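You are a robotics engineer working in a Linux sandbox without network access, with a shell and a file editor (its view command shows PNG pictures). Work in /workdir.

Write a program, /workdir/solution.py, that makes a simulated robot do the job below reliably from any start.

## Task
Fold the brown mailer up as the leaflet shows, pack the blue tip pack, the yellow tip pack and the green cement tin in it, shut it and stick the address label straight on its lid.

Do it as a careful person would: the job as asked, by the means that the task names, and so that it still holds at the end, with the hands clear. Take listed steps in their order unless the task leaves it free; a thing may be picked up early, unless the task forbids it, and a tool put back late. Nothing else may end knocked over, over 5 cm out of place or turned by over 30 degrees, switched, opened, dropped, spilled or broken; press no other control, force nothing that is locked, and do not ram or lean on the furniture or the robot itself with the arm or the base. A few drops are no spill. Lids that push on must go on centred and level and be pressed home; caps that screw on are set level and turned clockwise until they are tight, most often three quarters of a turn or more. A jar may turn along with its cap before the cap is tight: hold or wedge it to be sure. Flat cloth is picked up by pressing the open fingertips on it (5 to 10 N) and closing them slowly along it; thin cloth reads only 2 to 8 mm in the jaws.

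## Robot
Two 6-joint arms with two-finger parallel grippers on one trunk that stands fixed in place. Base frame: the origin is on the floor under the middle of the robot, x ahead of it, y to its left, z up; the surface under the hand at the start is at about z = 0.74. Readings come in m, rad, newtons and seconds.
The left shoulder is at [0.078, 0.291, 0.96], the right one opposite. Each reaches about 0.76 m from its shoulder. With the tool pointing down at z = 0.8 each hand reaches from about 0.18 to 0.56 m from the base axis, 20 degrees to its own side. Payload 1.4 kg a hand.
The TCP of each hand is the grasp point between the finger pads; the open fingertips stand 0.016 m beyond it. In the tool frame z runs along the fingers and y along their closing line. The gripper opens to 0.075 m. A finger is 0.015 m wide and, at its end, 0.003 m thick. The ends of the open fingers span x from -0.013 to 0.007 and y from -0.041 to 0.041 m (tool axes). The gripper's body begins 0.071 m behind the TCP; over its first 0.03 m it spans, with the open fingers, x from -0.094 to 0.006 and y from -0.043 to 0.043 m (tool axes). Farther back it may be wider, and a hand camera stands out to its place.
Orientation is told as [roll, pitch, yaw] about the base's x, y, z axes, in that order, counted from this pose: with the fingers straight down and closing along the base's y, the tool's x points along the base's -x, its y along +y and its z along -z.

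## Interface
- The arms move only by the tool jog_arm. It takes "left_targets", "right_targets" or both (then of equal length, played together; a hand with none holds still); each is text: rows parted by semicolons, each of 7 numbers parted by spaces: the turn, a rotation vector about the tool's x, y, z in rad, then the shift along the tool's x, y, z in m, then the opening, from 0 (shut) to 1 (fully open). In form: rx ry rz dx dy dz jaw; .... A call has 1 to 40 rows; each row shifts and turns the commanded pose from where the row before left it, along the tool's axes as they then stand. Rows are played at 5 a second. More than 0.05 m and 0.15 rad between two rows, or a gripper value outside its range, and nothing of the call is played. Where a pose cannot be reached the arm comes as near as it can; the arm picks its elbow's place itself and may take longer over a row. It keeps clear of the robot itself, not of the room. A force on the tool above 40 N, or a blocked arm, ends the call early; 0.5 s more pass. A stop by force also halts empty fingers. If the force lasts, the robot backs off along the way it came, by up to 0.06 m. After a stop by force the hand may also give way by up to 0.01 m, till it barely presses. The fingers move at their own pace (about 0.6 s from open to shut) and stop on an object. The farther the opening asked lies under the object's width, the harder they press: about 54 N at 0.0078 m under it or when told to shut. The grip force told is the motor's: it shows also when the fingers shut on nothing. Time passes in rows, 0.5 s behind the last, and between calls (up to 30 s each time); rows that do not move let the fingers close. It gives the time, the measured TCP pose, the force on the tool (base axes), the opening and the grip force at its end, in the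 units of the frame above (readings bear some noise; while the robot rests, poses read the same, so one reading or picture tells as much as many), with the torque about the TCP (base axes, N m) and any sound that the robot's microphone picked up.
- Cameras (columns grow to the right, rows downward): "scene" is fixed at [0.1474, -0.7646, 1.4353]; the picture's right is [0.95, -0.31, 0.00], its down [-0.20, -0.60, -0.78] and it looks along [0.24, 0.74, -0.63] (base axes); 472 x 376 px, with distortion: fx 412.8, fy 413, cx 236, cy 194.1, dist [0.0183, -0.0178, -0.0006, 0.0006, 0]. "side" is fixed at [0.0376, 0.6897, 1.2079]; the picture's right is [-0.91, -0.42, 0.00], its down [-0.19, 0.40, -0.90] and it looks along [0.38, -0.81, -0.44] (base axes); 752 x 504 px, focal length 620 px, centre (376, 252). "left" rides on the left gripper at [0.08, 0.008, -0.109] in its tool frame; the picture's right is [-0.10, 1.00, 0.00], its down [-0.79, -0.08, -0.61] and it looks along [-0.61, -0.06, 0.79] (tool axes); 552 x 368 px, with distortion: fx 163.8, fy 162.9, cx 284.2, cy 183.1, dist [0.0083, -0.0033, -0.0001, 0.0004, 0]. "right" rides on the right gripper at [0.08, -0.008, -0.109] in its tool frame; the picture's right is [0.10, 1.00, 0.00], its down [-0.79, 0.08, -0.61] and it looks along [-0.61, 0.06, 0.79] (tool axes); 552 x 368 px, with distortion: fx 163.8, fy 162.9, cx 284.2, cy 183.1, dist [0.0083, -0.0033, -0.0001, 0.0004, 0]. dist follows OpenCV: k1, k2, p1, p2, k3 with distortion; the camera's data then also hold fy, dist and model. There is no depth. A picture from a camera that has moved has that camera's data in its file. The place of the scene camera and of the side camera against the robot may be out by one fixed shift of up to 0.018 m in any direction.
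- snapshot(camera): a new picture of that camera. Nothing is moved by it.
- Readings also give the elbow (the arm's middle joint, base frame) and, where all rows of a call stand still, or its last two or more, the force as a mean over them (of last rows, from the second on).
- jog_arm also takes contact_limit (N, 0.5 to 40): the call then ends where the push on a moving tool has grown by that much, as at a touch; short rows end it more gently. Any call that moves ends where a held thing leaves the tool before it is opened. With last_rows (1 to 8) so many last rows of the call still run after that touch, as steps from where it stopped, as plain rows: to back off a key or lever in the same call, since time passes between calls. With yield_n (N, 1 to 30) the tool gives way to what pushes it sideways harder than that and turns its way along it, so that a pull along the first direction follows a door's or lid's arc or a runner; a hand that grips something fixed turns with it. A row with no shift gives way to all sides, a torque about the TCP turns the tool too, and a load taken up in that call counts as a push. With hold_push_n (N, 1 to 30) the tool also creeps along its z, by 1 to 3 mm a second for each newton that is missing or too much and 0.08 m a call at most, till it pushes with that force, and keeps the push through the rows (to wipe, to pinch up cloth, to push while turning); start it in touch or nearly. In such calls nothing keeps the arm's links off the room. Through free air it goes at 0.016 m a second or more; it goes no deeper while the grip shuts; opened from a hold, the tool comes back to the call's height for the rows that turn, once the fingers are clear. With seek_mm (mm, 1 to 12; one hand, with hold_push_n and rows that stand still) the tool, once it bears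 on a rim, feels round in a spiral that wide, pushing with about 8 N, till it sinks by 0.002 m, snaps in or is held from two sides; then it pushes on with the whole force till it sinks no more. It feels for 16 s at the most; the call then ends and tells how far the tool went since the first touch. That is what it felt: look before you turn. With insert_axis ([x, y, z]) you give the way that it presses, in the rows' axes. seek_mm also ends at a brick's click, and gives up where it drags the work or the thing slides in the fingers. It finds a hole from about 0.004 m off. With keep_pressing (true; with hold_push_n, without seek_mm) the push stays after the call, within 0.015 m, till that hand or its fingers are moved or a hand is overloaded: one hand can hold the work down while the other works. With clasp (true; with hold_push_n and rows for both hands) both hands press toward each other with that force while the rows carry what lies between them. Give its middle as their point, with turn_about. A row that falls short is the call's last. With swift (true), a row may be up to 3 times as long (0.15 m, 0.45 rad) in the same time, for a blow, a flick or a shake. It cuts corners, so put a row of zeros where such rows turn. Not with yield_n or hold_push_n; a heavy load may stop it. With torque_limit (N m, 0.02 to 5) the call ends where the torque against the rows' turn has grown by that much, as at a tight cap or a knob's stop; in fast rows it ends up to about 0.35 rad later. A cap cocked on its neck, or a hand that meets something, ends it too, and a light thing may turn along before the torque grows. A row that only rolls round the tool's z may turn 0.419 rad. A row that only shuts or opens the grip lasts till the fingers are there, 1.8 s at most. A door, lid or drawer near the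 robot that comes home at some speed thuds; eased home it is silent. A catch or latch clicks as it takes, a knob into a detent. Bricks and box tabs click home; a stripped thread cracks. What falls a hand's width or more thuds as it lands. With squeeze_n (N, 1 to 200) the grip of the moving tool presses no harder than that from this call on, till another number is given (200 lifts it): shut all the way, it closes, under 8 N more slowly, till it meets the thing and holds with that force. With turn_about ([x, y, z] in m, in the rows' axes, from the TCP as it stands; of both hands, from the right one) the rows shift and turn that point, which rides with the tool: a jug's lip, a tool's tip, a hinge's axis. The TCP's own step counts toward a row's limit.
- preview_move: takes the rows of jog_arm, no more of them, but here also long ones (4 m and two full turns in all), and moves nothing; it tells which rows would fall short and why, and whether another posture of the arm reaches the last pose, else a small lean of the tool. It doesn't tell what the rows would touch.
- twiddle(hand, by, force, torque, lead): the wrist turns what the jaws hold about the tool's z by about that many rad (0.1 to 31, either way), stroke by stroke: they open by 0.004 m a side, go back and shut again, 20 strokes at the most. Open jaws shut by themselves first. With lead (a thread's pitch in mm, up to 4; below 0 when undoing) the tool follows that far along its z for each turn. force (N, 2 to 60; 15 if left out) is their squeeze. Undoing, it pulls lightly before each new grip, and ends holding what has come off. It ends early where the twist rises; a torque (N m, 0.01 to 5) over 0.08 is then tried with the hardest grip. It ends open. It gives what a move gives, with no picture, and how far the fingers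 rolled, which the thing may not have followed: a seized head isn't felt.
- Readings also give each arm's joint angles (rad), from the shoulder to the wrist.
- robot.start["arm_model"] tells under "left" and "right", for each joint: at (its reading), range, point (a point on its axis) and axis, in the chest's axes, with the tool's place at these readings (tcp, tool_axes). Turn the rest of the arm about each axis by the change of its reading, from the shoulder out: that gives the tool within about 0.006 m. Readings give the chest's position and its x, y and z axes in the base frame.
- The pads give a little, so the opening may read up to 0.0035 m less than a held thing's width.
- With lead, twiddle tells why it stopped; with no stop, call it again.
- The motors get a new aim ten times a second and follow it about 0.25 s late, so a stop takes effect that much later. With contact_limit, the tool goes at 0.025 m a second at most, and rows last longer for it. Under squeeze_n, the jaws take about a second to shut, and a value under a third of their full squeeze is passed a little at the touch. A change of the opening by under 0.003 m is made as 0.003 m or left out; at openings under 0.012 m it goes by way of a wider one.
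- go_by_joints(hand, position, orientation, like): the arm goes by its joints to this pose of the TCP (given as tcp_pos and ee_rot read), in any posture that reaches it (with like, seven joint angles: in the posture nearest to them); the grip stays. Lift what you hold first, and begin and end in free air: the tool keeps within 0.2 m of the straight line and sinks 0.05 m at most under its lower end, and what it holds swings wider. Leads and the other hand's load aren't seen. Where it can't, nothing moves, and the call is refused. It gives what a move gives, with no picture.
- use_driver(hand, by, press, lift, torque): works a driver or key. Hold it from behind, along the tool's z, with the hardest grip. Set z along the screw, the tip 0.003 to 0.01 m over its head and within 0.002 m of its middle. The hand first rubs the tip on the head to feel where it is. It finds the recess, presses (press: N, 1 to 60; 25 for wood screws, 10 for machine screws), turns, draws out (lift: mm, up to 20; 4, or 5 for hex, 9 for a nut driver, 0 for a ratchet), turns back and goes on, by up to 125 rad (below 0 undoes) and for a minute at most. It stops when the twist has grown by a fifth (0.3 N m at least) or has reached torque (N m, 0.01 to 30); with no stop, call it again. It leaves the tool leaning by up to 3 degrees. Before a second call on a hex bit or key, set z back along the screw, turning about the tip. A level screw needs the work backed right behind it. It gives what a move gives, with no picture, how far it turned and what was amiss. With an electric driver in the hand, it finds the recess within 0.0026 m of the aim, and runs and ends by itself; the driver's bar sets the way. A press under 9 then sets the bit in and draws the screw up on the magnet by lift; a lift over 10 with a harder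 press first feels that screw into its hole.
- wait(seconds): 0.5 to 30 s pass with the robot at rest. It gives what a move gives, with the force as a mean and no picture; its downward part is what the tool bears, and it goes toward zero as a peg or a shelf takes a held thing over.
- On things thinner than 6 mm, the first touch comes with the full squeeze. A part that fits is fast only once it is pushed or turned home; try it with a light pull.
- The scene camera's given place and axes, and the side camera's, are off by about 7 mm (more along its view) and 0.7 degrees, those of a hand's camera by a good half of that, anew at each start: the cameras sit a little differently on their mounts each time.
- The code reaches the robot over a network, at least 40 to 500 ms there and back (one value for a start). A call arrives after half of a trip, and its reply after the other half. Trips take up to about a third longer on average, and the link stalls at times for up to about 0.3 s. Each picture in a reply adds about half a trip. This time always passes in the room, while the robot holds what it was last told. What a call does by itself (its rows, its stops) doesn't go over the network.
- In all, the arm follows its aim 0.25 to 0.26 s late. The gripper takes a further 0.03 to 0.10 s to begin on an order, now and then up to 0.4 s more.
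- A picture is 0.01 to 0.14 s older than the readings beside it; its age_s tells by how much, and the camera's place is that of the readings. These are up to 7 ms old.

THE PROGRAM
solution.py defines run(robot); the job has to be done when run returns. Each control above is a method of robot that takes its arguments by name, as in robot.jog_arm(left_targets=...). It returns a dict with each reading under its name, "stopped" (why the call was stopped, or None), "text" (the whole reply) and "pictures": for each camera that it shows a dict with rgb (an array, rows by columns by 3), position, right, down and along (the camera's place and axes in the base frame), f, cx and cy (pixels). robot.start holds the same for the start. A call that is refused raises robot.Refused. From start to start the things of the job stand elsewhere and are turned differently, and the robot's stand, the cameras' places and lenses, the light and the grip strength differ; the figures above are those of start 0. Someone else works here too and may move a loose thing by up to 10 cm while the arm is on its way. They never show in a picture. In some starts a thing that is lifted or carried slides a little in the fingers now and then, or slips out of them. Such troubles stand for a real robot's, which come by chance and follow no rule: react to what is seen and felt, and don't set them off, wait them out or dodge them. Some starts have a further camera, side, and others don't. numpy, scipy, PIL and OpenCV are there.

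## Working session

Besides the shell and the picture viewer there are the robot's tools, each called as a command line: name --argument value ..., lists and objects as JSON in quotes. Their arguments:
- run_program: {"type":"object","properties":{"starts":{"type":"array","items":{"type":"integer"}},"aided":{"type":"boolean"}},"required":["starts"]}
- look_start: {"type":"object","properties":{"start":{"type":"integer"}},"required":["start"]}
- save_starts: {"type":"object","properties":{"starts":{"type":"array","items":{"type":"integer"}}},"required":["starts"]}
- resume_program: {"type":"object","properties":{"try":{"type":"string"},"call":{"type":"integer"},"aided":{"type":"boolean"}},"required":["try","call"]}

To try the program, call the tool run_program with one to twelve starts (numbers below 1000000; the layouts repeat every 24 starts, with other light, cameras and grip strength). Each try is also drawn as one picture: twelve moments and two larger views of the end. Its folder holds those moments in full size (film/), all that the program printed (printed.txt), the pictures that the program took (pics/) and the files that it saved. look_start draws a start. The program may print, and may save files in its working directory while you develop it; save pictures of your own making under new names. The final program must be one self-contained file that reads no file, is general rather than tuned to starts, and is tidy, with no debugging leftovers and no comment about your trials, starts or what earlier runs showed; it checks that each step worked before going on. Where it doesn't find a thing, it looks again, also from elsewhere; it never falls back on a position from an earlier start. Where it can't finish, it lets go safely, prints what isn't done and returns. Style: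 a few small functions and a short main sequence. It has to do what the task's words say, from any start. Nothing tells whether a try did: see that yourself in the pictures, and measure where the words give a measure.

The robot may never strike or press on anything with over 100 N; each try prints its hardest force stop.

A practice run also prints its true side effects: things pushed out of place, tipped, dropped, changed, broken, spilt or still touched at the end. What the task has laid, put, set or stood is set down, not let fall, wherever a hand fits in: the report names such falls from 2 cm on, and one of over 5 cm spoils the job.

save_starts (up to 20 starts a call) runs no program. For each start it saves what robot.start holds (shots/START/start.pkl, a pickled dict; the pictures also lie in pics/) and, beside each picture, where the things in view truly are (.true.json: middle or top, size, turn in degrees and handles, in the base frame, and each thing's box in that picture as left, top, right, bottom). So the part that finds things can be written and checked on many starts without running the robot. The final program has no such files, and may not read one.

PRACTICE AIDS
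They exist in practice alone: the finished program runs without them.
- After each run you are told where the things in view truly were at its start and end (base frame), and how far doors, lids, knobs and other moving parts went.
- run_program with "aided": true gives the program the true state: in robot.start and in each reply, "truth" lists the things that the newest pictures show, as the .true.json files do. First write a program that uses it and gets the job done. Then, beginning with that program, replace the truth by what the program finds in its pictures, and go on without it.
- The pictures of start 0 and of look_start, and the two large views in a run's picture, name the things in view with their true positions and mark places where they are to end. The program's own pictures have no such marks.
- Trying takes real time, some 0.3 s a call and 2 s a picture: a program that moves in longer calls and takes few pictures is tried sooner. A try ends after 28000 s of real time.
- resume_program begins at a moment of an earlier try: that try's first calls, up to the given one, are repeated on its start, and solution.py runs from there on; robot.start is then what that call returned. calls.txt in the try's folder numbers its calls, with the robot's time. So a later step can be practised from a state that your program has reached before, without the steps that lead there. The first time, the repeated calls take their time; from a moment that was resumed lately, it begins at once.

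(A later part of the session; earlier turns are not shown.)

```bash
cd /workdir && cat src/h_fold.py
```

```text
# ---------------------------------------------------------------- folding

BEHIND = .017
ON_BASE = [(abs(u) * 2, (u, v)) for u, v in product((-.06, -.03, 0, .03, .06), (-.02, .01, .04))]
ON_BACK = [(abs(u) * 2, (u, .1)) for u in (-.06, -.04, -.02, 0, .02, .04, .06)]
NEAR_FRONT = [(abs(u + .03) * 2, (u, v)) for u, v in product((-.07, -.05, -.03), (-.035, -.015))]
NEAR_BACK = [(abs(u) * 2 + (v < .06) * .05, (u, v)) for u, v in product((-.07, -.05, -.03, 0, .03, .05, .07), (.035, .09))]
AROUND_BACK = [(abs(u) * 2 + .1, (u, v)) for u, v in product((-.06, -.04, .04, .06), (-.01, .15, .19))]
MIDDLE = [(abs(u) * 2 + abs(v) * 3, (u, v)) for u, v in product((-.06, -.03, 0, .03, .06), (0, .02))]


def pad_on(name, angles, along, flip, tilt, angle, lean, depth=0., jaw=.03):
    """The pad of the rear finger behind a flap's free edge, its tip reaching by depth past that edge."""
    hinge, axis, way, up = crease(name, angles, 0)
    out, face = crease(name, angles, angle)[2:]
    leaning = turn(-axis, lean)
    R = leaning @ turn(way, tilt) @ axes(-up, axis * flip)
    corner = TIP - .006 * U * np.sign(np.round(R[:, 0] @ leaning @ up, 3))
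    down = -leaning @ up if face @ leaning @ up > 0 else -out
    edge = hinge + axis * along + out * PANELS[name].reach() - face * CARD / 2
    return Aim(edge + depth * down, R, jaw, point=corner, finger=np.sign(R[:, 1] @ way))


def pads_along(name, angles, alongs, fuss=1):
    """Places along a flap's edge and turns of the hand, with their costs."""
    return [(cost + fuss * abs(tilt) / 300, partial(pad_on, name, dict(angles), along, flip, tilt))
            for (cost, along), flip, tilt in product(alongs, (1, -1), (0, -12, 12, -24, 24, -36, 36))]


def sweeping(pad, angle, lean=25):
    """A pad on the back of a flap that stands at this angle."""
    aim = pad(angle, np.interp(angle, [15, 60, 120, 165], [lean, 20, 5, 3]), .013)
    return aim.by(Z * max(.002 - aim.p[2], 0))


def pinch_on(name, point, inward, flip, slant, angles):
    """Shut fingertips at a point of a panel, given on the flat blank; they point inward, turned by slant."""
    R, t = fold(angles)[name]
    return Aim(R @ [*point, CARD / 2] + t, R @ turn(Z, slant) @ axes(inward, np.cross(Z, inward) * flip))


def swung(grip, angle, weight=6):
    """A grip on a back ear, given for the upright wall, with the wall at this angle; it presses the base down."""
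    aim = grip.turned(PANELS['back'].hinge, U, angle - 90)
    moment = np.interp(angle, [0, 15, 35], [0, .36, .22])
    under = np.array([aim.p[0], PANELS['back'].hinge[1] - moment / weight, aim.p[2]])
    return aim.on(aim.R.T @ (under - aim.tcp)).but(force=-weight * Z)


class Folder(Placer):
    def pry(self, hand, name, alongs, spots, angle):
        """Lifts a flap off the table by the friction of a pad on its edge, until its crease takes a set."""
        def at(pad, a):
            way, face = crease(name, flat, a)[2:]
            return pad(a, 5 - .3 * a, jaw=.045).but(force=(-way + .3 * face * min(1, a / 14)) * push)
        flat, push = {}, 6.5
        pads, out = pads_along(name, flat, alongs, 6), crease(name, flat, 0)[2]
        pad = pads[self.team(hand, [(cost, [at(pad, 0), at(pad, angle)]) for cost, pad in pads],
                             [{name: 0}, {name: angle}], flap(name), spots, 4 * out)][1]
        start = pad(0, 5, jaw=.045)
        self.approach(hand, start.by(out * .01 + Z * .03))
        self.move(**{hand: [start.by(out * .006 + Z * .004), start.by(out * .005, force=-3 * Z)]}, step=.01, push=1.5)
        floor = Z * self.felt(hand).p[2]
        self.trace('floor', hand)
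        ramp = (.004, 1, 1.5), (.002, 2, 1), (0, 3, 1), (0, 3, 10), (0, push, 10)
        self.move(**{hand: [start.by(floor + out * d, force=-inward * out - down * Z) for d, inward, down in ramp]}, push=1.5, brace=True)
        self.trace('seated', hand)
        self.move(**{hand: [at(pad, a).by(floor) for a in steps(0, angle, 3)]}, step=.006, push=1.5, brace=True)
        self.trace('pried', hand)
        end = self.aim(hand).but(force=NONE)
        self.move(**{hand: [end.by(out * .008), end.by(out * .03 + Z * .015)]}, brace=True)
        self.check(flap(name)[-1], .55 * (angle - 11), 9)

    def get_behind(self, hand, at, start, out):
        behind = at(start).by(out * BEHIND)
        self.approach(hand, behind.by(Z * .04))
        self.move(**{hand: [behind, at(start)]}, step=.01)

    def overbend(self, hand, name, alongs, spots, angle):
        """Pushes a flap that stands off the table over onto its neighbour, and lets it come back upright."""
        start, out = self.angles[name], crease(name, self.angles, 0)[2]
        pads, marks = pads_along(name, self.angles, alongs), np.linspace(start, angle, 6)
        at = partial(sweeping, pads[self.team(hand, [(cost, [sweeping(pad, a) for a in marks]) for cost, pad in pads],
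                                              [{name: a} for a in marks], flap(name), spots, 3 * out)][1])
        self.get_behind(hand, at, start, out)
        self.follow(hand, at, steps(start, angle, 14), 14)
        self.trace('over', hand)
        self.move(**{hand: [at(a) for a in steps(angle, angle * .44, 10)]}, brace=True)
        self.move(**{hand: at(angle * .44).by(out * .005 + Z * .04)})
        self.check(name, angle * .51, angle * .4)

    def start_front(self):
        """Gets a fingertip under the raised right front ear, lifts the front wall by the ear's root and sets the ear flat again."""
        def at(pad, a):
            out, face = crease('front', {}, a)[2:]
            return pad(a, np.interp(a, [35, 85], [30, 8]), .008).but(
                force=-out * np.interp(a, [35, 67], [5.5, 0]) + face * np.interp(a, [0, 14, 40], [0, 4, 2.5]))

        def pinched(pad, a):
            hinge, axis = crease(ear, {'front': 85})[:2]
            return pad(85, 5, .015, CARD).on(TIP).by(.011 * U, jaw=0).turned(hinge, axis, a)
        ear, start, pads = 'right front ear', self.angles['front'], pads_along('front', {}, [(0, -.104)], 20)
        options = [(cost, [at(pad, 5), at(pad, 50), pinched(pad, -30)]) for cost, pad in pads]
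        pad = pads[self.team('right', options, [{}, {'front': 50}, {'front': 85}], ['front', ear], NEAR_FRONT, -4 * V)][1]
        if start > 9:
            self.get_behind('right', lambda a: at(pad, a).but(force=NONE), start, -V)
        else:
            entry = pad(0, 30).by([.022, -.002, 0])
            self.approach('right', entry.by(-V * .006 + Z * .033))
            self.move(right=[entry.by(Z * .004), entry.but(force=-2 * Z)], step=.01, push=1)
            self.trace('floor', 'right')
            entry = entry.by(V * .009 + Z * (self.felt('right').p[2] - entry.p[2] + .0005))
            self.move(right=[entry.but(force=2.5 * V), entry.by(-.021 * U, force=[-3, 3.5, 1])], step=.005, push=1, brace=True)
            self.trace('wedged', 'right')
        self.follow('right', partial(at, pad), [max(start, 5)] + [a for a in (12, 22, 35, 50, 67, 85) if a > start + 3], steer=0)
        self.move(right=[pinched(pad, 0).but(jaw=.02, force=2.5 * V), pinched(pad, 0).but(force=2 * V)], step=.006, squeeze=200, brace=True)
        self.grasped('right')
        eased = pinched(pad, -10)
        self.move(right=[eased, pinched(pad, -30), eased, eased.but(jaw=.04), eased.by(Z * .035, jaw=.04)])
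        self.angles[ear] = 0
        self.check('front', 45, 15)

    def stand_front(self):
        ear = 'right front ear'
        self.settle()
        if self.angles['front'] < 9 and self.angles[ear] < 9:
            self.pry('right', ear, [(0, -.012), (.05, 0)], NEAR_FRONT, 42)
        if self.angles['front'] < 9 or self.angles[ear] > 9:
            self.start_front()
        if self.angles['front'] < 60:
            self.overbend('right', 'front', [(abs(u) * 2, u) for u in (-.07, -.05, -.03, .03, .05, .07)], ON_BASE, 148)

    def turn_front_ear(self, hand):
        """Pinches an ear of the standing front wall and turns it in, far past square, so that it stays in."""
        def at(flip, slant, a):
            return pinch_on(ear, (SIDES[hand] * .128, -.111), V, flip, slant, {'front': self.angles['front'] + 5, ear: a})
        ear, far = hand + ' front ear', [(0, (-SIDES[hand] * u, v)) for u, v in ((.06, 0), (.06, .1), (.135, 0))]
        self.settle()
        start, wall = self.angles[ear], {'front': self.angles['front'] + 5}
        ways = list(product((1, -1), range(-30, 31, 10), (max(start, first) for first in (10, 22, 34))))
        options = [((abs(slant) + first) / 200, [at(flip, slant, a) for a in np.linspace(first, 157, 5)]) for flip, slant, first in ways]
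        *way, first = ways[self.team(hand, options, [{**wall, ear: a} for a in np.linspace(start, 157, 5)], [ear, 'front'], far)]
        at = partial(at, *way)
        astride = at(first).but(p=at((start + first) / 2).p, jaw=.045)
        self.approach(hand, astride.by(-astride.R[:, 2] * .04))
        self.move(**{hand: [astride, at(first)]}, step=.01, squeeze=200)
        self.grasped(hand)
        self.move(**{hand: [at(a) for a in steps(first, 157, 10)]})
        self.trace('turned', hand)
        free = at(85).but(jaw=.025)
        self.move(**{hand: [at(a) for a in steps(157, 85, 10)] + [free, free.by(-free.R[:, 2] * .04)]})
        self.check(ear, 82, 60)

    def stand_back_ear(self, hand):
        ear, alongs = hand + ' back ear', [(0, SIDES[hand] * .008)]
        self.settle()
        if self.angles[ear] < 9:
            self.pry(hand, ear, alongs, NEAR_BACK, 50)
        self.overbend(hand, ear, alongs, NEAR_BACK + AROUND_BACK, 176)

    def start_side(self, hand):
        """Raises an inner wall, pushes it upright, pinches it and lifts the outer wall by it."""
        def lifted(pad, a, upright=90):
            hinge = crease(top, {outer: a})[0]
            return pad(upright, 90 - upright, .018, CARD).on(TIP).by(hinge - PANELS[top].hinge, jaw=0)
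        out, (outer, top, inner) = SIDES[hand] * U, flap(hand + ' outer')
        self.settle()
        if self.angles[outer] > 20:
            return
        if self.angles[top] + self.angles[inner] < 9:
            self.pry(hand, top, [(0, 0), (.1, .025), (.1, -.025)], MIDDLE, 55)
        start, pads = self.angles[outer] + self.angles[top] + self.angles[inner], pads_along(top, {}, [(0, 0)], 3)
        ways = [(cost + (25 - lean) / 60, pad, partial(sweeping, pad, lean=lean)) for (cost, pad), lean in product(pads, (25, 17, 10))]
        options = [(cost, [at(start).by(out * BEHIND), lifted(pad, 0), lifted(pad, 88)]) for cost, pad, at in ways]
        states = [{}, {top: 90, inner: 0}, {outer: 88, top: 2, inner: 0}]
        pad, at = ways[self.team(hand, options, states, flap(outer), MIDDLE, 3 * out)][1:]
        self.get_behind(hand, at, start, out)
        self.follow(hand, at, steps(start, 88, 16))
        self.move(**{hand: [lifted(pad, 5).but(jaw=.015), lifted(pad, 5)]}, step=.01, squeeze=200, brace=True)
        self.grasped(hand)
        self.follow(hand, partial(lifted, pad), steps(5, 88, 14))
        end = lifted(pad, 50, 70)
        self.move(**{hand: [lifted(pad, 70, 80), end, end.but(jaw=.05), end.by(-end.R[:, 2] * .04, jaw=.05)]}, brace=True)
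        self.angles.update({top: 4, inner: 19})
        self.check(outer, 39, 20)

    def raise_back(self, hand, angle):
        """Pinches a standing back ear, takes the back wall over from the other hand and swings it up to an angle."""
        def at(tilt, splay, a):
            grip = Aim([s * .095, .034, .036], leaning(90 - start + tilt))
            return swung(grip.turned([s * .095, .0563, 0], s * Z, np.interp(a - start, [0, 25], [ajar, splay])), a)
        s, ear, start = SIDES[hand], hand + ' back ear', self.angles['back']
        ajar, ways, marks = 90 - self.angles[ear], list(product(range(-15, 31, 5), (0, 8, 16, 22))), np.linspace(start, angle, 8)
        options = [((tilt + 2 * splay) / 200, [at(tilt, splay, a) for a in marks]) for tilt, splay in ways]
        way = ways[self.pick(hand, options, [{'back': a} for a in marks], [ear, 'back'])]
        self.pinch(hand, at(*way, start))
        if self.goal[OTHER[hand]].force.any():
            self.let_go(OTHER[hand], back=.04, up=.03)
        self.move(**{hand: [at(*way, a) for a in steps(start, angle, 4)]})
        self.trace('swung', hand)
        self.angles.update({'back': angle, ear: 90 - way[1] * .8})

    def draw_walls(self, clamp):
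        """The left hand draws the front wall upright with one fingertip on its ear, and sets the other tip on the back ear."""
        def edge(wall, point, angle):
            R, t = fold({**self.angles, wall: angle})[f'left {wall} ear']
            return R @ [*point, CARD / 2] + t

        def at(lean, a, share=0., weight=4):
            span = edge('back', (-.122, .1256), 88) - front(88)
            x, y = turn(span, -lean) @ unit(np.cross(span, -Z)), unit(span)
            return Aim(front(a) + share * span, np.c_[x, y, np.cross(x, y)], norm(span) - CARD, -weight * Z,
                       TIP + V * norm(span) * (share - .5))
        self.look('left', 'scene', spans={'front': (55, 90)})
        front, start, leans = partial(edge, 'front', (-.139, -.1168)), self.angles['front'], (0, 6, 12, 18)
        options = [(lean / 100, [at(lean, a) for a in (start, 88)]) for lean in leans]
        at = partial(at, leans[self.pick('left', options, [{}, {'front': 88}], ['front', 'left front ear', 'left back ear'], clamp)])
        self.touch_down('left', at(start), push=2)
        self.trace('on', 'left')
        self.move(left=[at(a).but(force=V * .7 - 4 * Z) for a in steps(start, 88, 3)] + [at(88, .75, 12)], push=3)
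        self.trace('both', 'left')
        self.angles.update(back=88, front=88)

    def stand_walls(self):
        """Brings front and back wall upright, and keeps them so by pinching both right ears where their ends meet."""
        clamp = Aim([.097, .003, .028], leaning(31))
        self.settle()
        self.park('right')
        if self.angles['back'] < 30:
            self.raise_back('left', 45)
        self.raise_back('right', 88)
        self.draw_walls(clamp)
        slack = self.aim('right').on(TIP).but(force=NONE)
        self.move(right=[slack, slack.but(jaw=.03), clamp.but(jaw=.03), clamp], step=.012, squeeze=200)
        self.grasped('right')
        self.move(right=clamp.but(force=-13 * Z))
        self.let_go('left', self.goal['left'].jaw + .004)
        self.angles.update(dict.fromkeys(['right front ear', 'right back ear'], 89))
        self.look('left', *self.fixed, spans={'front': (60, 95), 'back': (40, 95)})
        if min(self.angles['front'], self.angles['back']) < 82:
            raise Failed('the walls are not held upright')

    def roll(self, hand):
        """Pushes a side flap up and over the ears, squeezes its inner wall against the outer one and presses it home."""
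        def state(a):
            outer = min(a - bent, 90)
            top = np.interp(a - outer, [0, 90, 180], [0, 25, 70])
            return dict(zip(parts, (outer, top, a - outer - top)))

        def at(v, tilt, a):
            R, t = fold(state(a))[parts[2]]
            point = R @ [s * np.interp(a, [75, 110], [.234, .226]), palm(v, tilt).on(TIP).p[1], -np.interp(a, [150, 200], [.003, 0])] + t
            lean = np.interp(a, [60, 110, 190, 245], [35, 25, 20, 0])
            hand_axes = turn(s * V, lean) @ leaning(tilt)
            jaw = (np.interp(a, [170, 195, 260], [.12, .104, .1]) - s * point[0]) / np.cos(rad(lean))
            jaw = np.interp(a, [65, 115], [0, OPEN]) if a < 180 else jaw
            return Aim(point, hand_axes, np.clip(jaw, 0, OPEN), finger=-s * np.sign(hand_axes[0, 1]))

        def palm(v, tilt):
            return Aim([s * .095, v, .077], leaning(tilt), .013, point=PALM)
        s, parts, ears = SIDES[hand], flap(hand + ' outer'), [hand + ' front ear', hand + ' back ear']
        bent = self.angles[parts[1]] + self.angles[parts[2]]
        start, ways = self.angles[parts[0]] + bent, list(product((-.034, -.038), (33, 37)))
        marks = np.linspace(start, 265, 8)
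        options = [(tilt / 15 - 100 * v, [at(v, tilt, a) for a in marks] + [palm(v, tilt)]) for v, tilt in ways]
        way = ways[self.pick(hand, options, [state(a) for a in (*marks, 265)], parts + ears)]
        at = partial(at, *way)
        self.get_behind(hand, at, start, s * U)
        self.steady(OTHER[hand])
        self.angles.update(state(150))
        try:
            self.follow(hand, at, [a for a in steps(start, 180, 17) if start < 175] + [194, 208, 222, 236, 250], 20)
            self.move(**{hand: self.aim(hand).on(TIP).but(jaw=0, force=NONE)}, squeeze=200)
            self.grasped(hand, .005, .016)
            self.latch(hand, palm(*way).by(U * (self.felt(hand).p[0] - s * .095)))
        except Failed:
            reached = min(range(60, 251, 10), key=lambda a: norm(at(a).tcp - self.felt(hand).tcp))
            self.move(**{hand: [at(a) for a in steps(reached, min(reached, 120), 15)]})
            raise
        self.locked.update(dict.fromkeys(parts + ears + ['front', 'back'], 89.6))
        self.angles.update(self.locked)

    def latch(self, hand, home):
        """Presses a rolled wall down with the palm while the fingers let it go and squeeze it in turn, till its tabs click."""
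        light, firm, clicks = home.but(force=-9 * Z), home.but(force=V * 2 - 33 * Z), self.clicks
        prying = firm.turned(home.p, -SIDES[hand] * V, 7).but(force=firm.force)
        self.move(**{hand: [self.aim(hand).but(jaw=home.jaw), home.by(Z * .008), home.by(Z * .003), light]}, step=.005, push=5)
        for squeeze in 7, 25, 15, 25, 200:
            shut = [light] + [light.but(jaw=0)] * 6 + [firm.but(jaw=0)] * 2
            for way in shut, [prying.but(jaw=0)] + [prying.but(jaw=.017)] * 3, [firm.but(jaw=.035)] * 2:
                self.move(**{hand: way}, push=4, squeeze=squeeze)
                self.trace('press', hand)
                if self.clicks > clicks:
                    return self.move(**{hand: home.but(force=-13 * Z, jaw=0)}, squeeze=30)
        raise Failed(f'the {hand} wall has not clicked home')

    def close_side(self, hand):
        """Rolls a side wall in while the other hand keeps hold of the ears, or of the finished wall."""
        other = OTHER[hand]
        if self.keeper != other or not .0008 < self.width(other) < .016:
            self.keeper = None
            self.take_wall(other) if self.locked else self.stand_walls()
            self.keeper = other
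        self.move(**{other: self.aim(other).but(force=-13 * Z)})
        if self.locked:
            self.look(hand, 'scene', spans={hand + ' outer': (20, 70)})
        self.roll(hand)
        self.keeper = hand
        self.let_go(other, back=.08)

    def close_last_side(self):
        self.close_side('right')
        self.keeper = None
        self.let_go('right', back=.08)
```

```bash
cd /workdir && cat src/a_math.py src/e_move.py
```

```text
import re
from collections import namedtuple
from contextlib import suppress
from copy import deepcopy
from functools import partial
from itertools import product, starmap

import cv2
import numpy as np
from scipy.linalg import block_diag
from scipy.spatial.transform import Rotation

U, V, Z = np.eye(3)
HANDS = ('left', 'right')
rad, deg, norm = np.radians, np.degrees, np.linalg.norm


def unit(v):
    v = np.asarray(v, float)
    return v / np.maximum(np.linalg.norm(v, axis=-1, keepdims=True), 1e-12)


def dot(a, b):
    return (a * b).sum(-1)


def apply(R, v):
    return np.einsum('...ij,...j->...i', R, v)


def exp(v):
    return Rotation.from_rotvec(v).as_matrix()


def log(R):
    return Rotation.from_matrix(R).as_rotvec()


def turn(axis, degrees):
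    return exp(unit(axis) * rad(degrees))


def steps(start, end, size):
    return np.linspace(start, end, int(abs(end - start) / size) + 2)


def axes(z, x):
    """Tool axes with the fingers along z and the camera side as near to x as can be."""
    z = unit(z)
    x = unit(x - z * dot(z, np.asarray(x))[..., None])
    return np.stack([x, np.cross(z, x), z], -1)


# ---------------------------------------------------------------- moving

NONE = np.zeros(3)
DOWN = np.diag([-1., 1, -1])
HEEL, TOE, PALM = TIP + .006 * U, TIP - .006 * U, np.array([.006, 0, -.057])
OTHER = {'left': 'right', 'right': 'left'}
FINGERS = np.flatnonzero(HAND[:, 2] > -.045)
TIPS = np.flatnonzero(HAND[:, 2] > -.01)
Option = namedtuple('Option', 'index grade cost true told margins')


class Failed(Exception):
    """A step did not work out."""


class Aim:
    """Where a point of a hand is to be in the mailer's frame, and the force it is to exert there.
    With finger -1 or 1, the point rides on that finger."""

    def __init__(self, p, R, jaw=0., force=NONE, point=TIP, finger=0):
        self.p, self.R, self.jaw, self.force = np.array(p, float), R, jaw, np.array(force, float)
        self.point, self.finger = point, finger

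    @property
    def spot(self):
        return self.point + V * self.finger * self.jaw / 2

    @property
    def tcp(self):
        return self.p - self.R @ self.spot

    def but(self, **changes):
        return Aim(**{**vars(self), **changes})

    def by(self, shift, **changes):
        return self.but(p=self.p + shift, **changes)

    def on(self, point, finger=0):
        """The same pose, told by another point of the hand."""
        same = self.but(point=point, finger=finger)
        return same.by(self.tcp - same.tcp)

    def moved(self, R, t):
        return self.but(p=R @ self.p + t, R=R @ self.R, force=R @ self.force)

    def turned(self, point, axis, degrees):
        R = turn(axis, degrees)
        return self.moved(R, point - R @ point)

    def toward(self, end, step, push):
        """Aims on the straight way to another one, at most a step and a change of force apart."""
        start = self.on(end.point, end.finger)
        spin = log(start.R.T @ end.R)
        n = int(max(norm(end.p - start.p) / step, norm(spin) / .1, norm(end.force - start.force) / push,
                    abs(end.jaw - start.jaw) / .02) - 1e-6) + 1
        return [Aim(start.p + (end.p - start.p) * k, start.R @ exp(spin * k), start.jaw + (end.jaw - start.jaw) * k,
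                    start.force + (end.force - start.force) * k, end.point, end.finger) for k in np.arange(1, n + 1) / n]


def stepped(start, way):
    """The poses from a start along a way, each within one row of the one before."""
    poses = [start]
    for p, R, jaw in way:
        p0, R0, _ = poses[-1]
        spin = log(R0.T @ R)
        n = int(max(norm(p - p0) / .048, norm(spin) / .145)) + 1
        poses += [(p0 + (p - p0) * k, R0 @ exp(spin * k), jaw) for k in np.arange(1, n + 1) / n]
    return poses


def row(before, after):
    (p0, R0, _), (p, R, jaw) = before, after
    return ' '.join(f'{x:.6f}' for x in (*log(R0.T @ R), *(p - p0) @ R0, min(jaw / OPEN, 1)))


def graded(margins, ample):
    """A score for margins: the worst one counts most, and none counts beyond what is ample."""
    share = np.minimum(margins / ample, 1)
    return share.min(-1) + .1 * share.mean(-1)


class Mover:
    """Drives the soft arms. It needs arms, pose (the mailer's frame), angles and blocks."""
    AMPLE = np.array([.2, .01, .01, .01, .02])

    def __init__(self, robot):
        self.robot, self.last, self.clicks = robot, robot.start, 0
        self.command, self.goal, self.wanted, self.loads = {}, {}, {}, {}

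    def joints(self, hand):
        return np.array(self.last[hand + '_joint angles'])[JOINTS]

    def measured(self, hand):
        """The tool's pose as it is read, and the opening last asked for."""
        R = Rotation.from_euler('xyz', self.last[hand + '_ee_rot']).as_matrix() @ DOWN
        return np.array(self.last[hand + '_tcp_pos']), R, self.goal[hand].jaw if hand in self.goal else OPEN

    def anchor(self, hand):
        """Tells a hand to be where it is. Rows are relative, and after a stop it is not known just where they start from."""
        with suppress(self.robot.Refused):
            self.robot.go_by_joints(hand=hand, position=self.last[hand + '_tcp_pos'], orientation=self.last[hand + '_ee_rot'],
                                    like=self.last[hand + '_joint angles'])
        self.command[hand], self.wanted[hand] = self.measured(hand), self.joints(hand)

    def resume(self, *hands):
        """Takes the aims up from where the hands are."""
        for hand in hands:
            self.anchor(hand)
            self.goal[hand] = Aim(*self.arms[hand].true(self.joints(hand))[:2], self.command[hand][2], point=NONE)

    def astray(self, hand):
        """Whether a free hand is not where it is told to be."""
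        return abs(self.joints(hand) - self.arms[hand].joints(*self.command[hand][:2])).max() > .025

    def aim(self, hand):
        """The hand's last aim."""
        R, t = self.pose
        return self.goal[hand].moved(R.T, -R.T @ t)

    def felt(self, hand):
        """The last aim as it came true: where the hand has got to and what force it exerts."""
        arm, goal, q = self.arms[hand], self.goal[hand], self.joints(hand)
        give = arm.effort(np.tile(q, (3, 1)), np.eye(3), goal.spot).T / (GAIN * FRICTION)[:, None]
        force = goal.force + np.linalg.lstsq(give, (self.wanted[hand] - q) / FRICTION, rcond=None)[0]
        tcp, R = arm.true(q, arm.effort(q, force, goal.spot))[:2]
        return goal.but(p=tcp + R @ goal.spot, R=R, force=force).moved(self.pose[0].T, -self.pose[0].T @ self.pose[1])

    def solve(self, hand, aims):
        """Readings and joint torques for aims."""
        R, t = self.pose
        tcp, axes_, force, spot = (np.array([getattr(a, k) for a in aims]) for k in ('tcp', 'R', 'force', 'spot'))
        q, effort = self.arms[hand].readings(tcp @ R.T + t, R @ axes_, force @ R.T, spot)
        return q, effort * bearable(effort)[:, None]

    def holding(self, hand):
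        return self.goal[hand].force[2] < -12

    def width(self, hand):
        return self.last[hand + '_width']

    def move(self, step=.02, push=6, squeeze=None, brace=False, **ways):
        """Takes one hand or both along straight lines through their aims.
        With brace, the hand that holds the mailer down pushes back as hard as the other one pushes."""
        paths, plans = {}, {}
        for hand, way in ways.items():
            paths[hand] = aims = [self.aim(hand)]
            for end in way if isinstance(way, list) else [way]:
                aims += aims[-1].toward(end, step, push)
            if brace and self.holding(OTHER[hand]):
                hold = self.aim(OTHER[hand])
                paths[OTHER[hand]] = [hold.but(force=[*-.8 * a.force[:2], hold.force[2]]) for a in aims]
        for hand, aims in paths.items():
            q, effort = self.solve(hand, aims)
            if self.arms[hand].slack(q[1:]).min() < -.3:
                raise Failed(f'the {hand} hand cannot reach')
            rub, commands = np.zeros(6), []
            for change, command in zip(np.diff(q, axis=0), (q + effort / GAIN)[1:]):
                rub = np.where(abs(change) > 5e-4 if hand in ways else False, np.sign(change) * FRICTION, rub)
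                commands.append(command + rub)
            plans[hand] = commands, [a.jaw for a in aims[1:]], q[-1], aims[-1]
        self.play(plans, **{'squeeze_n': squeeze} if squeeze else {})

    def shove(self, hand, force):
        """Raises a hand's push for a moment beyond what its arm may keep up."""
        aim = self.aim(hand)
        R, t = self.pose
        q, lasting = (x[0] for x in self.solve(hand, [aim]))
        peak = self.arms[hand].effort(q, R @ unit(aim.force) * force, aim.spot)
        commands = [q + effort / GAIN for effort in (peak, peak, lasting)]
        self.play({hand: (commands, [aim.jaw] * 3, q, aim)})

    def play(self, plans, **limits):
        """Sends joint commands as poses of the tool."""
        ways = {}
        for hand, (commands, jaws, self.wanted[hand], end) in plans.items():
            arm, self.goal[hand] = self.arms[hand], end.moved(*self.pose)
            commands = np.clip(commands, np.maximum(arm.low + .02, [-9, -9, CRANK + .24, -9, -9, -9]), arm.high - .02)
            ways[hand] = list(zip(*arm.chain(commands)[:2], jaws))
        while ways:
            ways = self.send(ways, limits)

    def send(self, ways, limits):
        """Makes one call, and gives what is left of the ways. Card that slides out of the jaws only interrupts them."""
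        ways = {hand: stepped(self.command[hand], way) for hand, way in ways.items()}
        count = max(map(len, ways.values()))
        ways = {hand: (way + way[-1:] * count)[:count] for hand, way in ways.items()}
        self.last = self.robot.jog_arm(**{hand + '_targets': ';'.join(map(row, way, way[1:41])) for hand, way in ways.items()}, **limits)
        self.clicks += self.last['text'].count('click')
        trouble = self.last['stopped'] or ('out of reach' if 'out of reach' in self.last['text'] else '')
        slipped = re.search(r'row (\d+).*left the tool', trouble)
        if slipped and not self.loads:
            told, wanted = self.command, dict(self.wanted)
            self.command = {hand: self.measured(hand) for hand in HANDS}
            for hand in set(HANDS) - set(ways):
                self.send({hand: [told[hand]]}, limits)
            for hand in ways:
                self.anchor(hand)
            self.wanted = wanted
            return {hand: way[int(slipped[1]):] for hand, way in ways.items()}
        if trouble:
            self.resume(*HANDS)
            raise Failed(f'a move was cut short: {trouble}')
        self.command.update({hand: way[:41][-1] for hand, way in ways.items()})
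        return {hand: way[41:] for hand, way in ways.items() if count > 41}

    def follow(self, hand, at, marks, limit=10, steer=.5):
        """Tracks the aims at(mark) of a fold, and learns on the way how hard the card resists."""
        ahead = lambda m: unit(at(m + .5).p - at(m - .5).p)
        along, across = 0, NONE
        for before, mark in zip(marks, marks[1:]):
            self.move(**{hand: [at(m).but(force=at(m).force + along * ahead(m) + across) for m in ((before + mark) / 2, mark)]},
                      brace=True)
            extra = self.felt(hand).force - at(mark).force
            self.trace('step', hand, mark)
            if norm(extra) > limit:
                raise Failed('the card is jammed')
            along = extra @ ahead(mark)
            across = steer * (extra - along * ahead(mark))

    # ---- finding room for the hands

    def margins(self, hand, q, jaws, states, touch=()):
        """For readings [..., step, joint]: the margins to joint ends, table, stand, card and other things."""
        R, t = self.pose
        centres, radii = self.arms[hand].balls(q, jaws)
        local, n = (centres - t) @ R, len(HAND)
        working = np.r_[FINGERS, n + len(LINKS):len(radii)]
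        card = np.full(q.shape[:-1], 1.)
        for k, state in enumerate(states):
            step = k if len(states) > 1 else slice(None)
            for name, gaps in card_gaps(local[..., step, :, :], radii, {**self.angles, **state}).items():
                card[..., step] = np.minimum(card[..., step], np.delete(gaps, working if name in touch else [], -1).min(-1))
        things = np.min([(block.gaps(centres) - radii).min(-1) for name, block in self.blocks().items() if name not in touch], 0)
        return np.stack([self.arms[hand].slack(q), np.delete(centres[..., 2] - radii, TIPS, -1).min(-1) - TABLE,
                         (np.maximum(centres[..., :n, 0] - .17, centres[..., :n, 2] - .85) - radii[:n]).min(-1),
                         card, things], -1)

    def rank(self, hand, options, states, touch=(), keep=12):
        """The best of some options, each a cost and a list of aims: score, aims, true and commanded spheres."""
        arm, (costs, ways) = self.arms[hand], zip(*options)
        q, effort = (x.reshape(len(ways), -1, 6) for x in self.solve(hand, [a for way in ways for a in way]))
        able = np.flatnonzero(np.minimum(arm.slack(q), arm.slack(q + effort / GAIN) + .1).min(1) > 0)
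        if not len(able):
            raise Failed(f'the {hand} hand cannot reach')
        jaws = np.array([[a.jaw for a in way] for way in ways])
        steps = np.arange(max(len(states), q.shape[1])) % q.shape[1]
        margins = self.margins(hand, q[able][:, steps], jaws[able][:, steps], states, touch).min(1)
        grades, costs = graded(margins, self.AMPLE), np.array(costs)[able]
        return [Option(k, grades[i], costs[i], arm.balls(q[k], jaws[k]), arm.balls((q + effort / GAIN)[k], OPEN), margins[i])
                for i in np.argsort(costs - grades)[:keep] for k in [able[i]]]

    def pair(self, first, second):
        """The indices of the two ranked options, one for each hand, that go best together."""
        def score(a, b, gap=1.):
            return min(a.grade, b.grade, 1.1 * (gap - .015) / .025) + .1 * (a.grade + b.grade) - a.cost - b.cost
        best = -np.inf, None, None
        for a, b in sorted(product(first, second), key=lambda both: -score(*both))[:8000]:
            if score(a, b) <= best[0]:
                break
            gap = gap_between(a.told, b.told).min()
            if score(a, b, gap) > best[0]:
                best = max(best, (score(a, b, min(gap, gap_between(a.true, b.true).min())), a, b), key=lambda found: found[0])
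        a, b = best[1:]
        self.trace('pair', a, b)
        return a.index, b.index

    def travel(self, hand, aim):
        """Takes a hand through free air to an aim, and sees that it gets there."""
        for _ in range(2):
            if self.astray(hand):
                self.trace('astray', hand)
                self.resume(hand)
            self.route(hand, aim)
            if not self.astray(hand):
                break

    def route(self, hand, aim):
        """Goes to an aim by the joints and around what is in the way. The hand leans if it cannot reach."""
        arm, other, (R, t) = self.arms[hand], OTHER[hand], self.pose
        across = np.cross(aim.p + (t - arm.foot) @ R, Z)
        aims = [aim.turned(aim.p, across, lean).but(force=NONE) for lean in range(0, 25, 3)]
        ends = self.solve(hand, aims)[0]
        choice = np.minimum(arm.slack(ends), -.02).argmax()
        start, end, aim = self.wanted[hand], ends[choice], aims[choice]
        if arm.slack(end) < -.2:
            raise Failed(f'the {hand} hand cannot reach')
        blocked = [self.arms[other].balls(q, OPEN) for q in (self.joints(other), self.arms[other].joints(*self.command[other][:2]))]
        random, share = np.random.default_rng(0), np.linspace(0, 1, 7)[:, None]
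        for count, spread in (1, 0), (40, .3), (150, .6):
            vias = start + (end - start) * np.array([[.3], [.7]]) + spread * np.array([.6, .7, .7, 1, 1, 1]) * (
                random.normal(size=(count, 1, 6)) + .4 * random.normal(size=(count, 2, 6)))
            nodes = np.concatenate([np.tile(start, (count, 1, 1)), vias, np.tile(end, (count, 1, 1))], 1)
            q = (nodes[:, :-1, None] + np.diff(nodes, axis=1)[:, :, None] * share).reshape(count, -1, 6)
            balls = arm.balls(q, OPEN)
            gap = np.minimum(*(gap_between(balls, b) for b in blocked)) - .01
            low = (balls[0][..., 2] - balls[1]).min(-1) - TABLE
            margins = np.dstack([self.margins(hand, q, aim.jaw, [{}]), gap, low])
            ample = np.array([.1, .03, .02, .03, .04, .03, .035])
            tips = balls[0][..., :1, :]
            need = np.minimum(*(margins[0, k] + .1 * norm(tips - tips[0, k], axis=-1) for k in (0, -1)))
            need = np.minimum(need, ample * [0, 1, 1, 1, 1, 1, 1])
            lack = np.maximum((need - margins) / np.maximum(need, ample / 3), .1).max(1)
            best = (lack.max(1) + .03 * abs(np.diff(nodes, axis=1)).max(2).sum(1)).argmin()
            if lack[best].max() < .2:
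                break
        self.trace('travel', hand, count, lack[best], margins[best])
        commands = [q for a, b in zip(nodes[best], nodes[best, 1:]) for q in np.linspace(a, b, int(abs(b - a).max() / .11) + 2)[1:]]
        jaws = np.where(np.arange(len(commands)) < len(commands) // 3, self.goal[hand].jaw, aim.jaw)
        self.play({hand: (commands, jaws, end, aim)})
```

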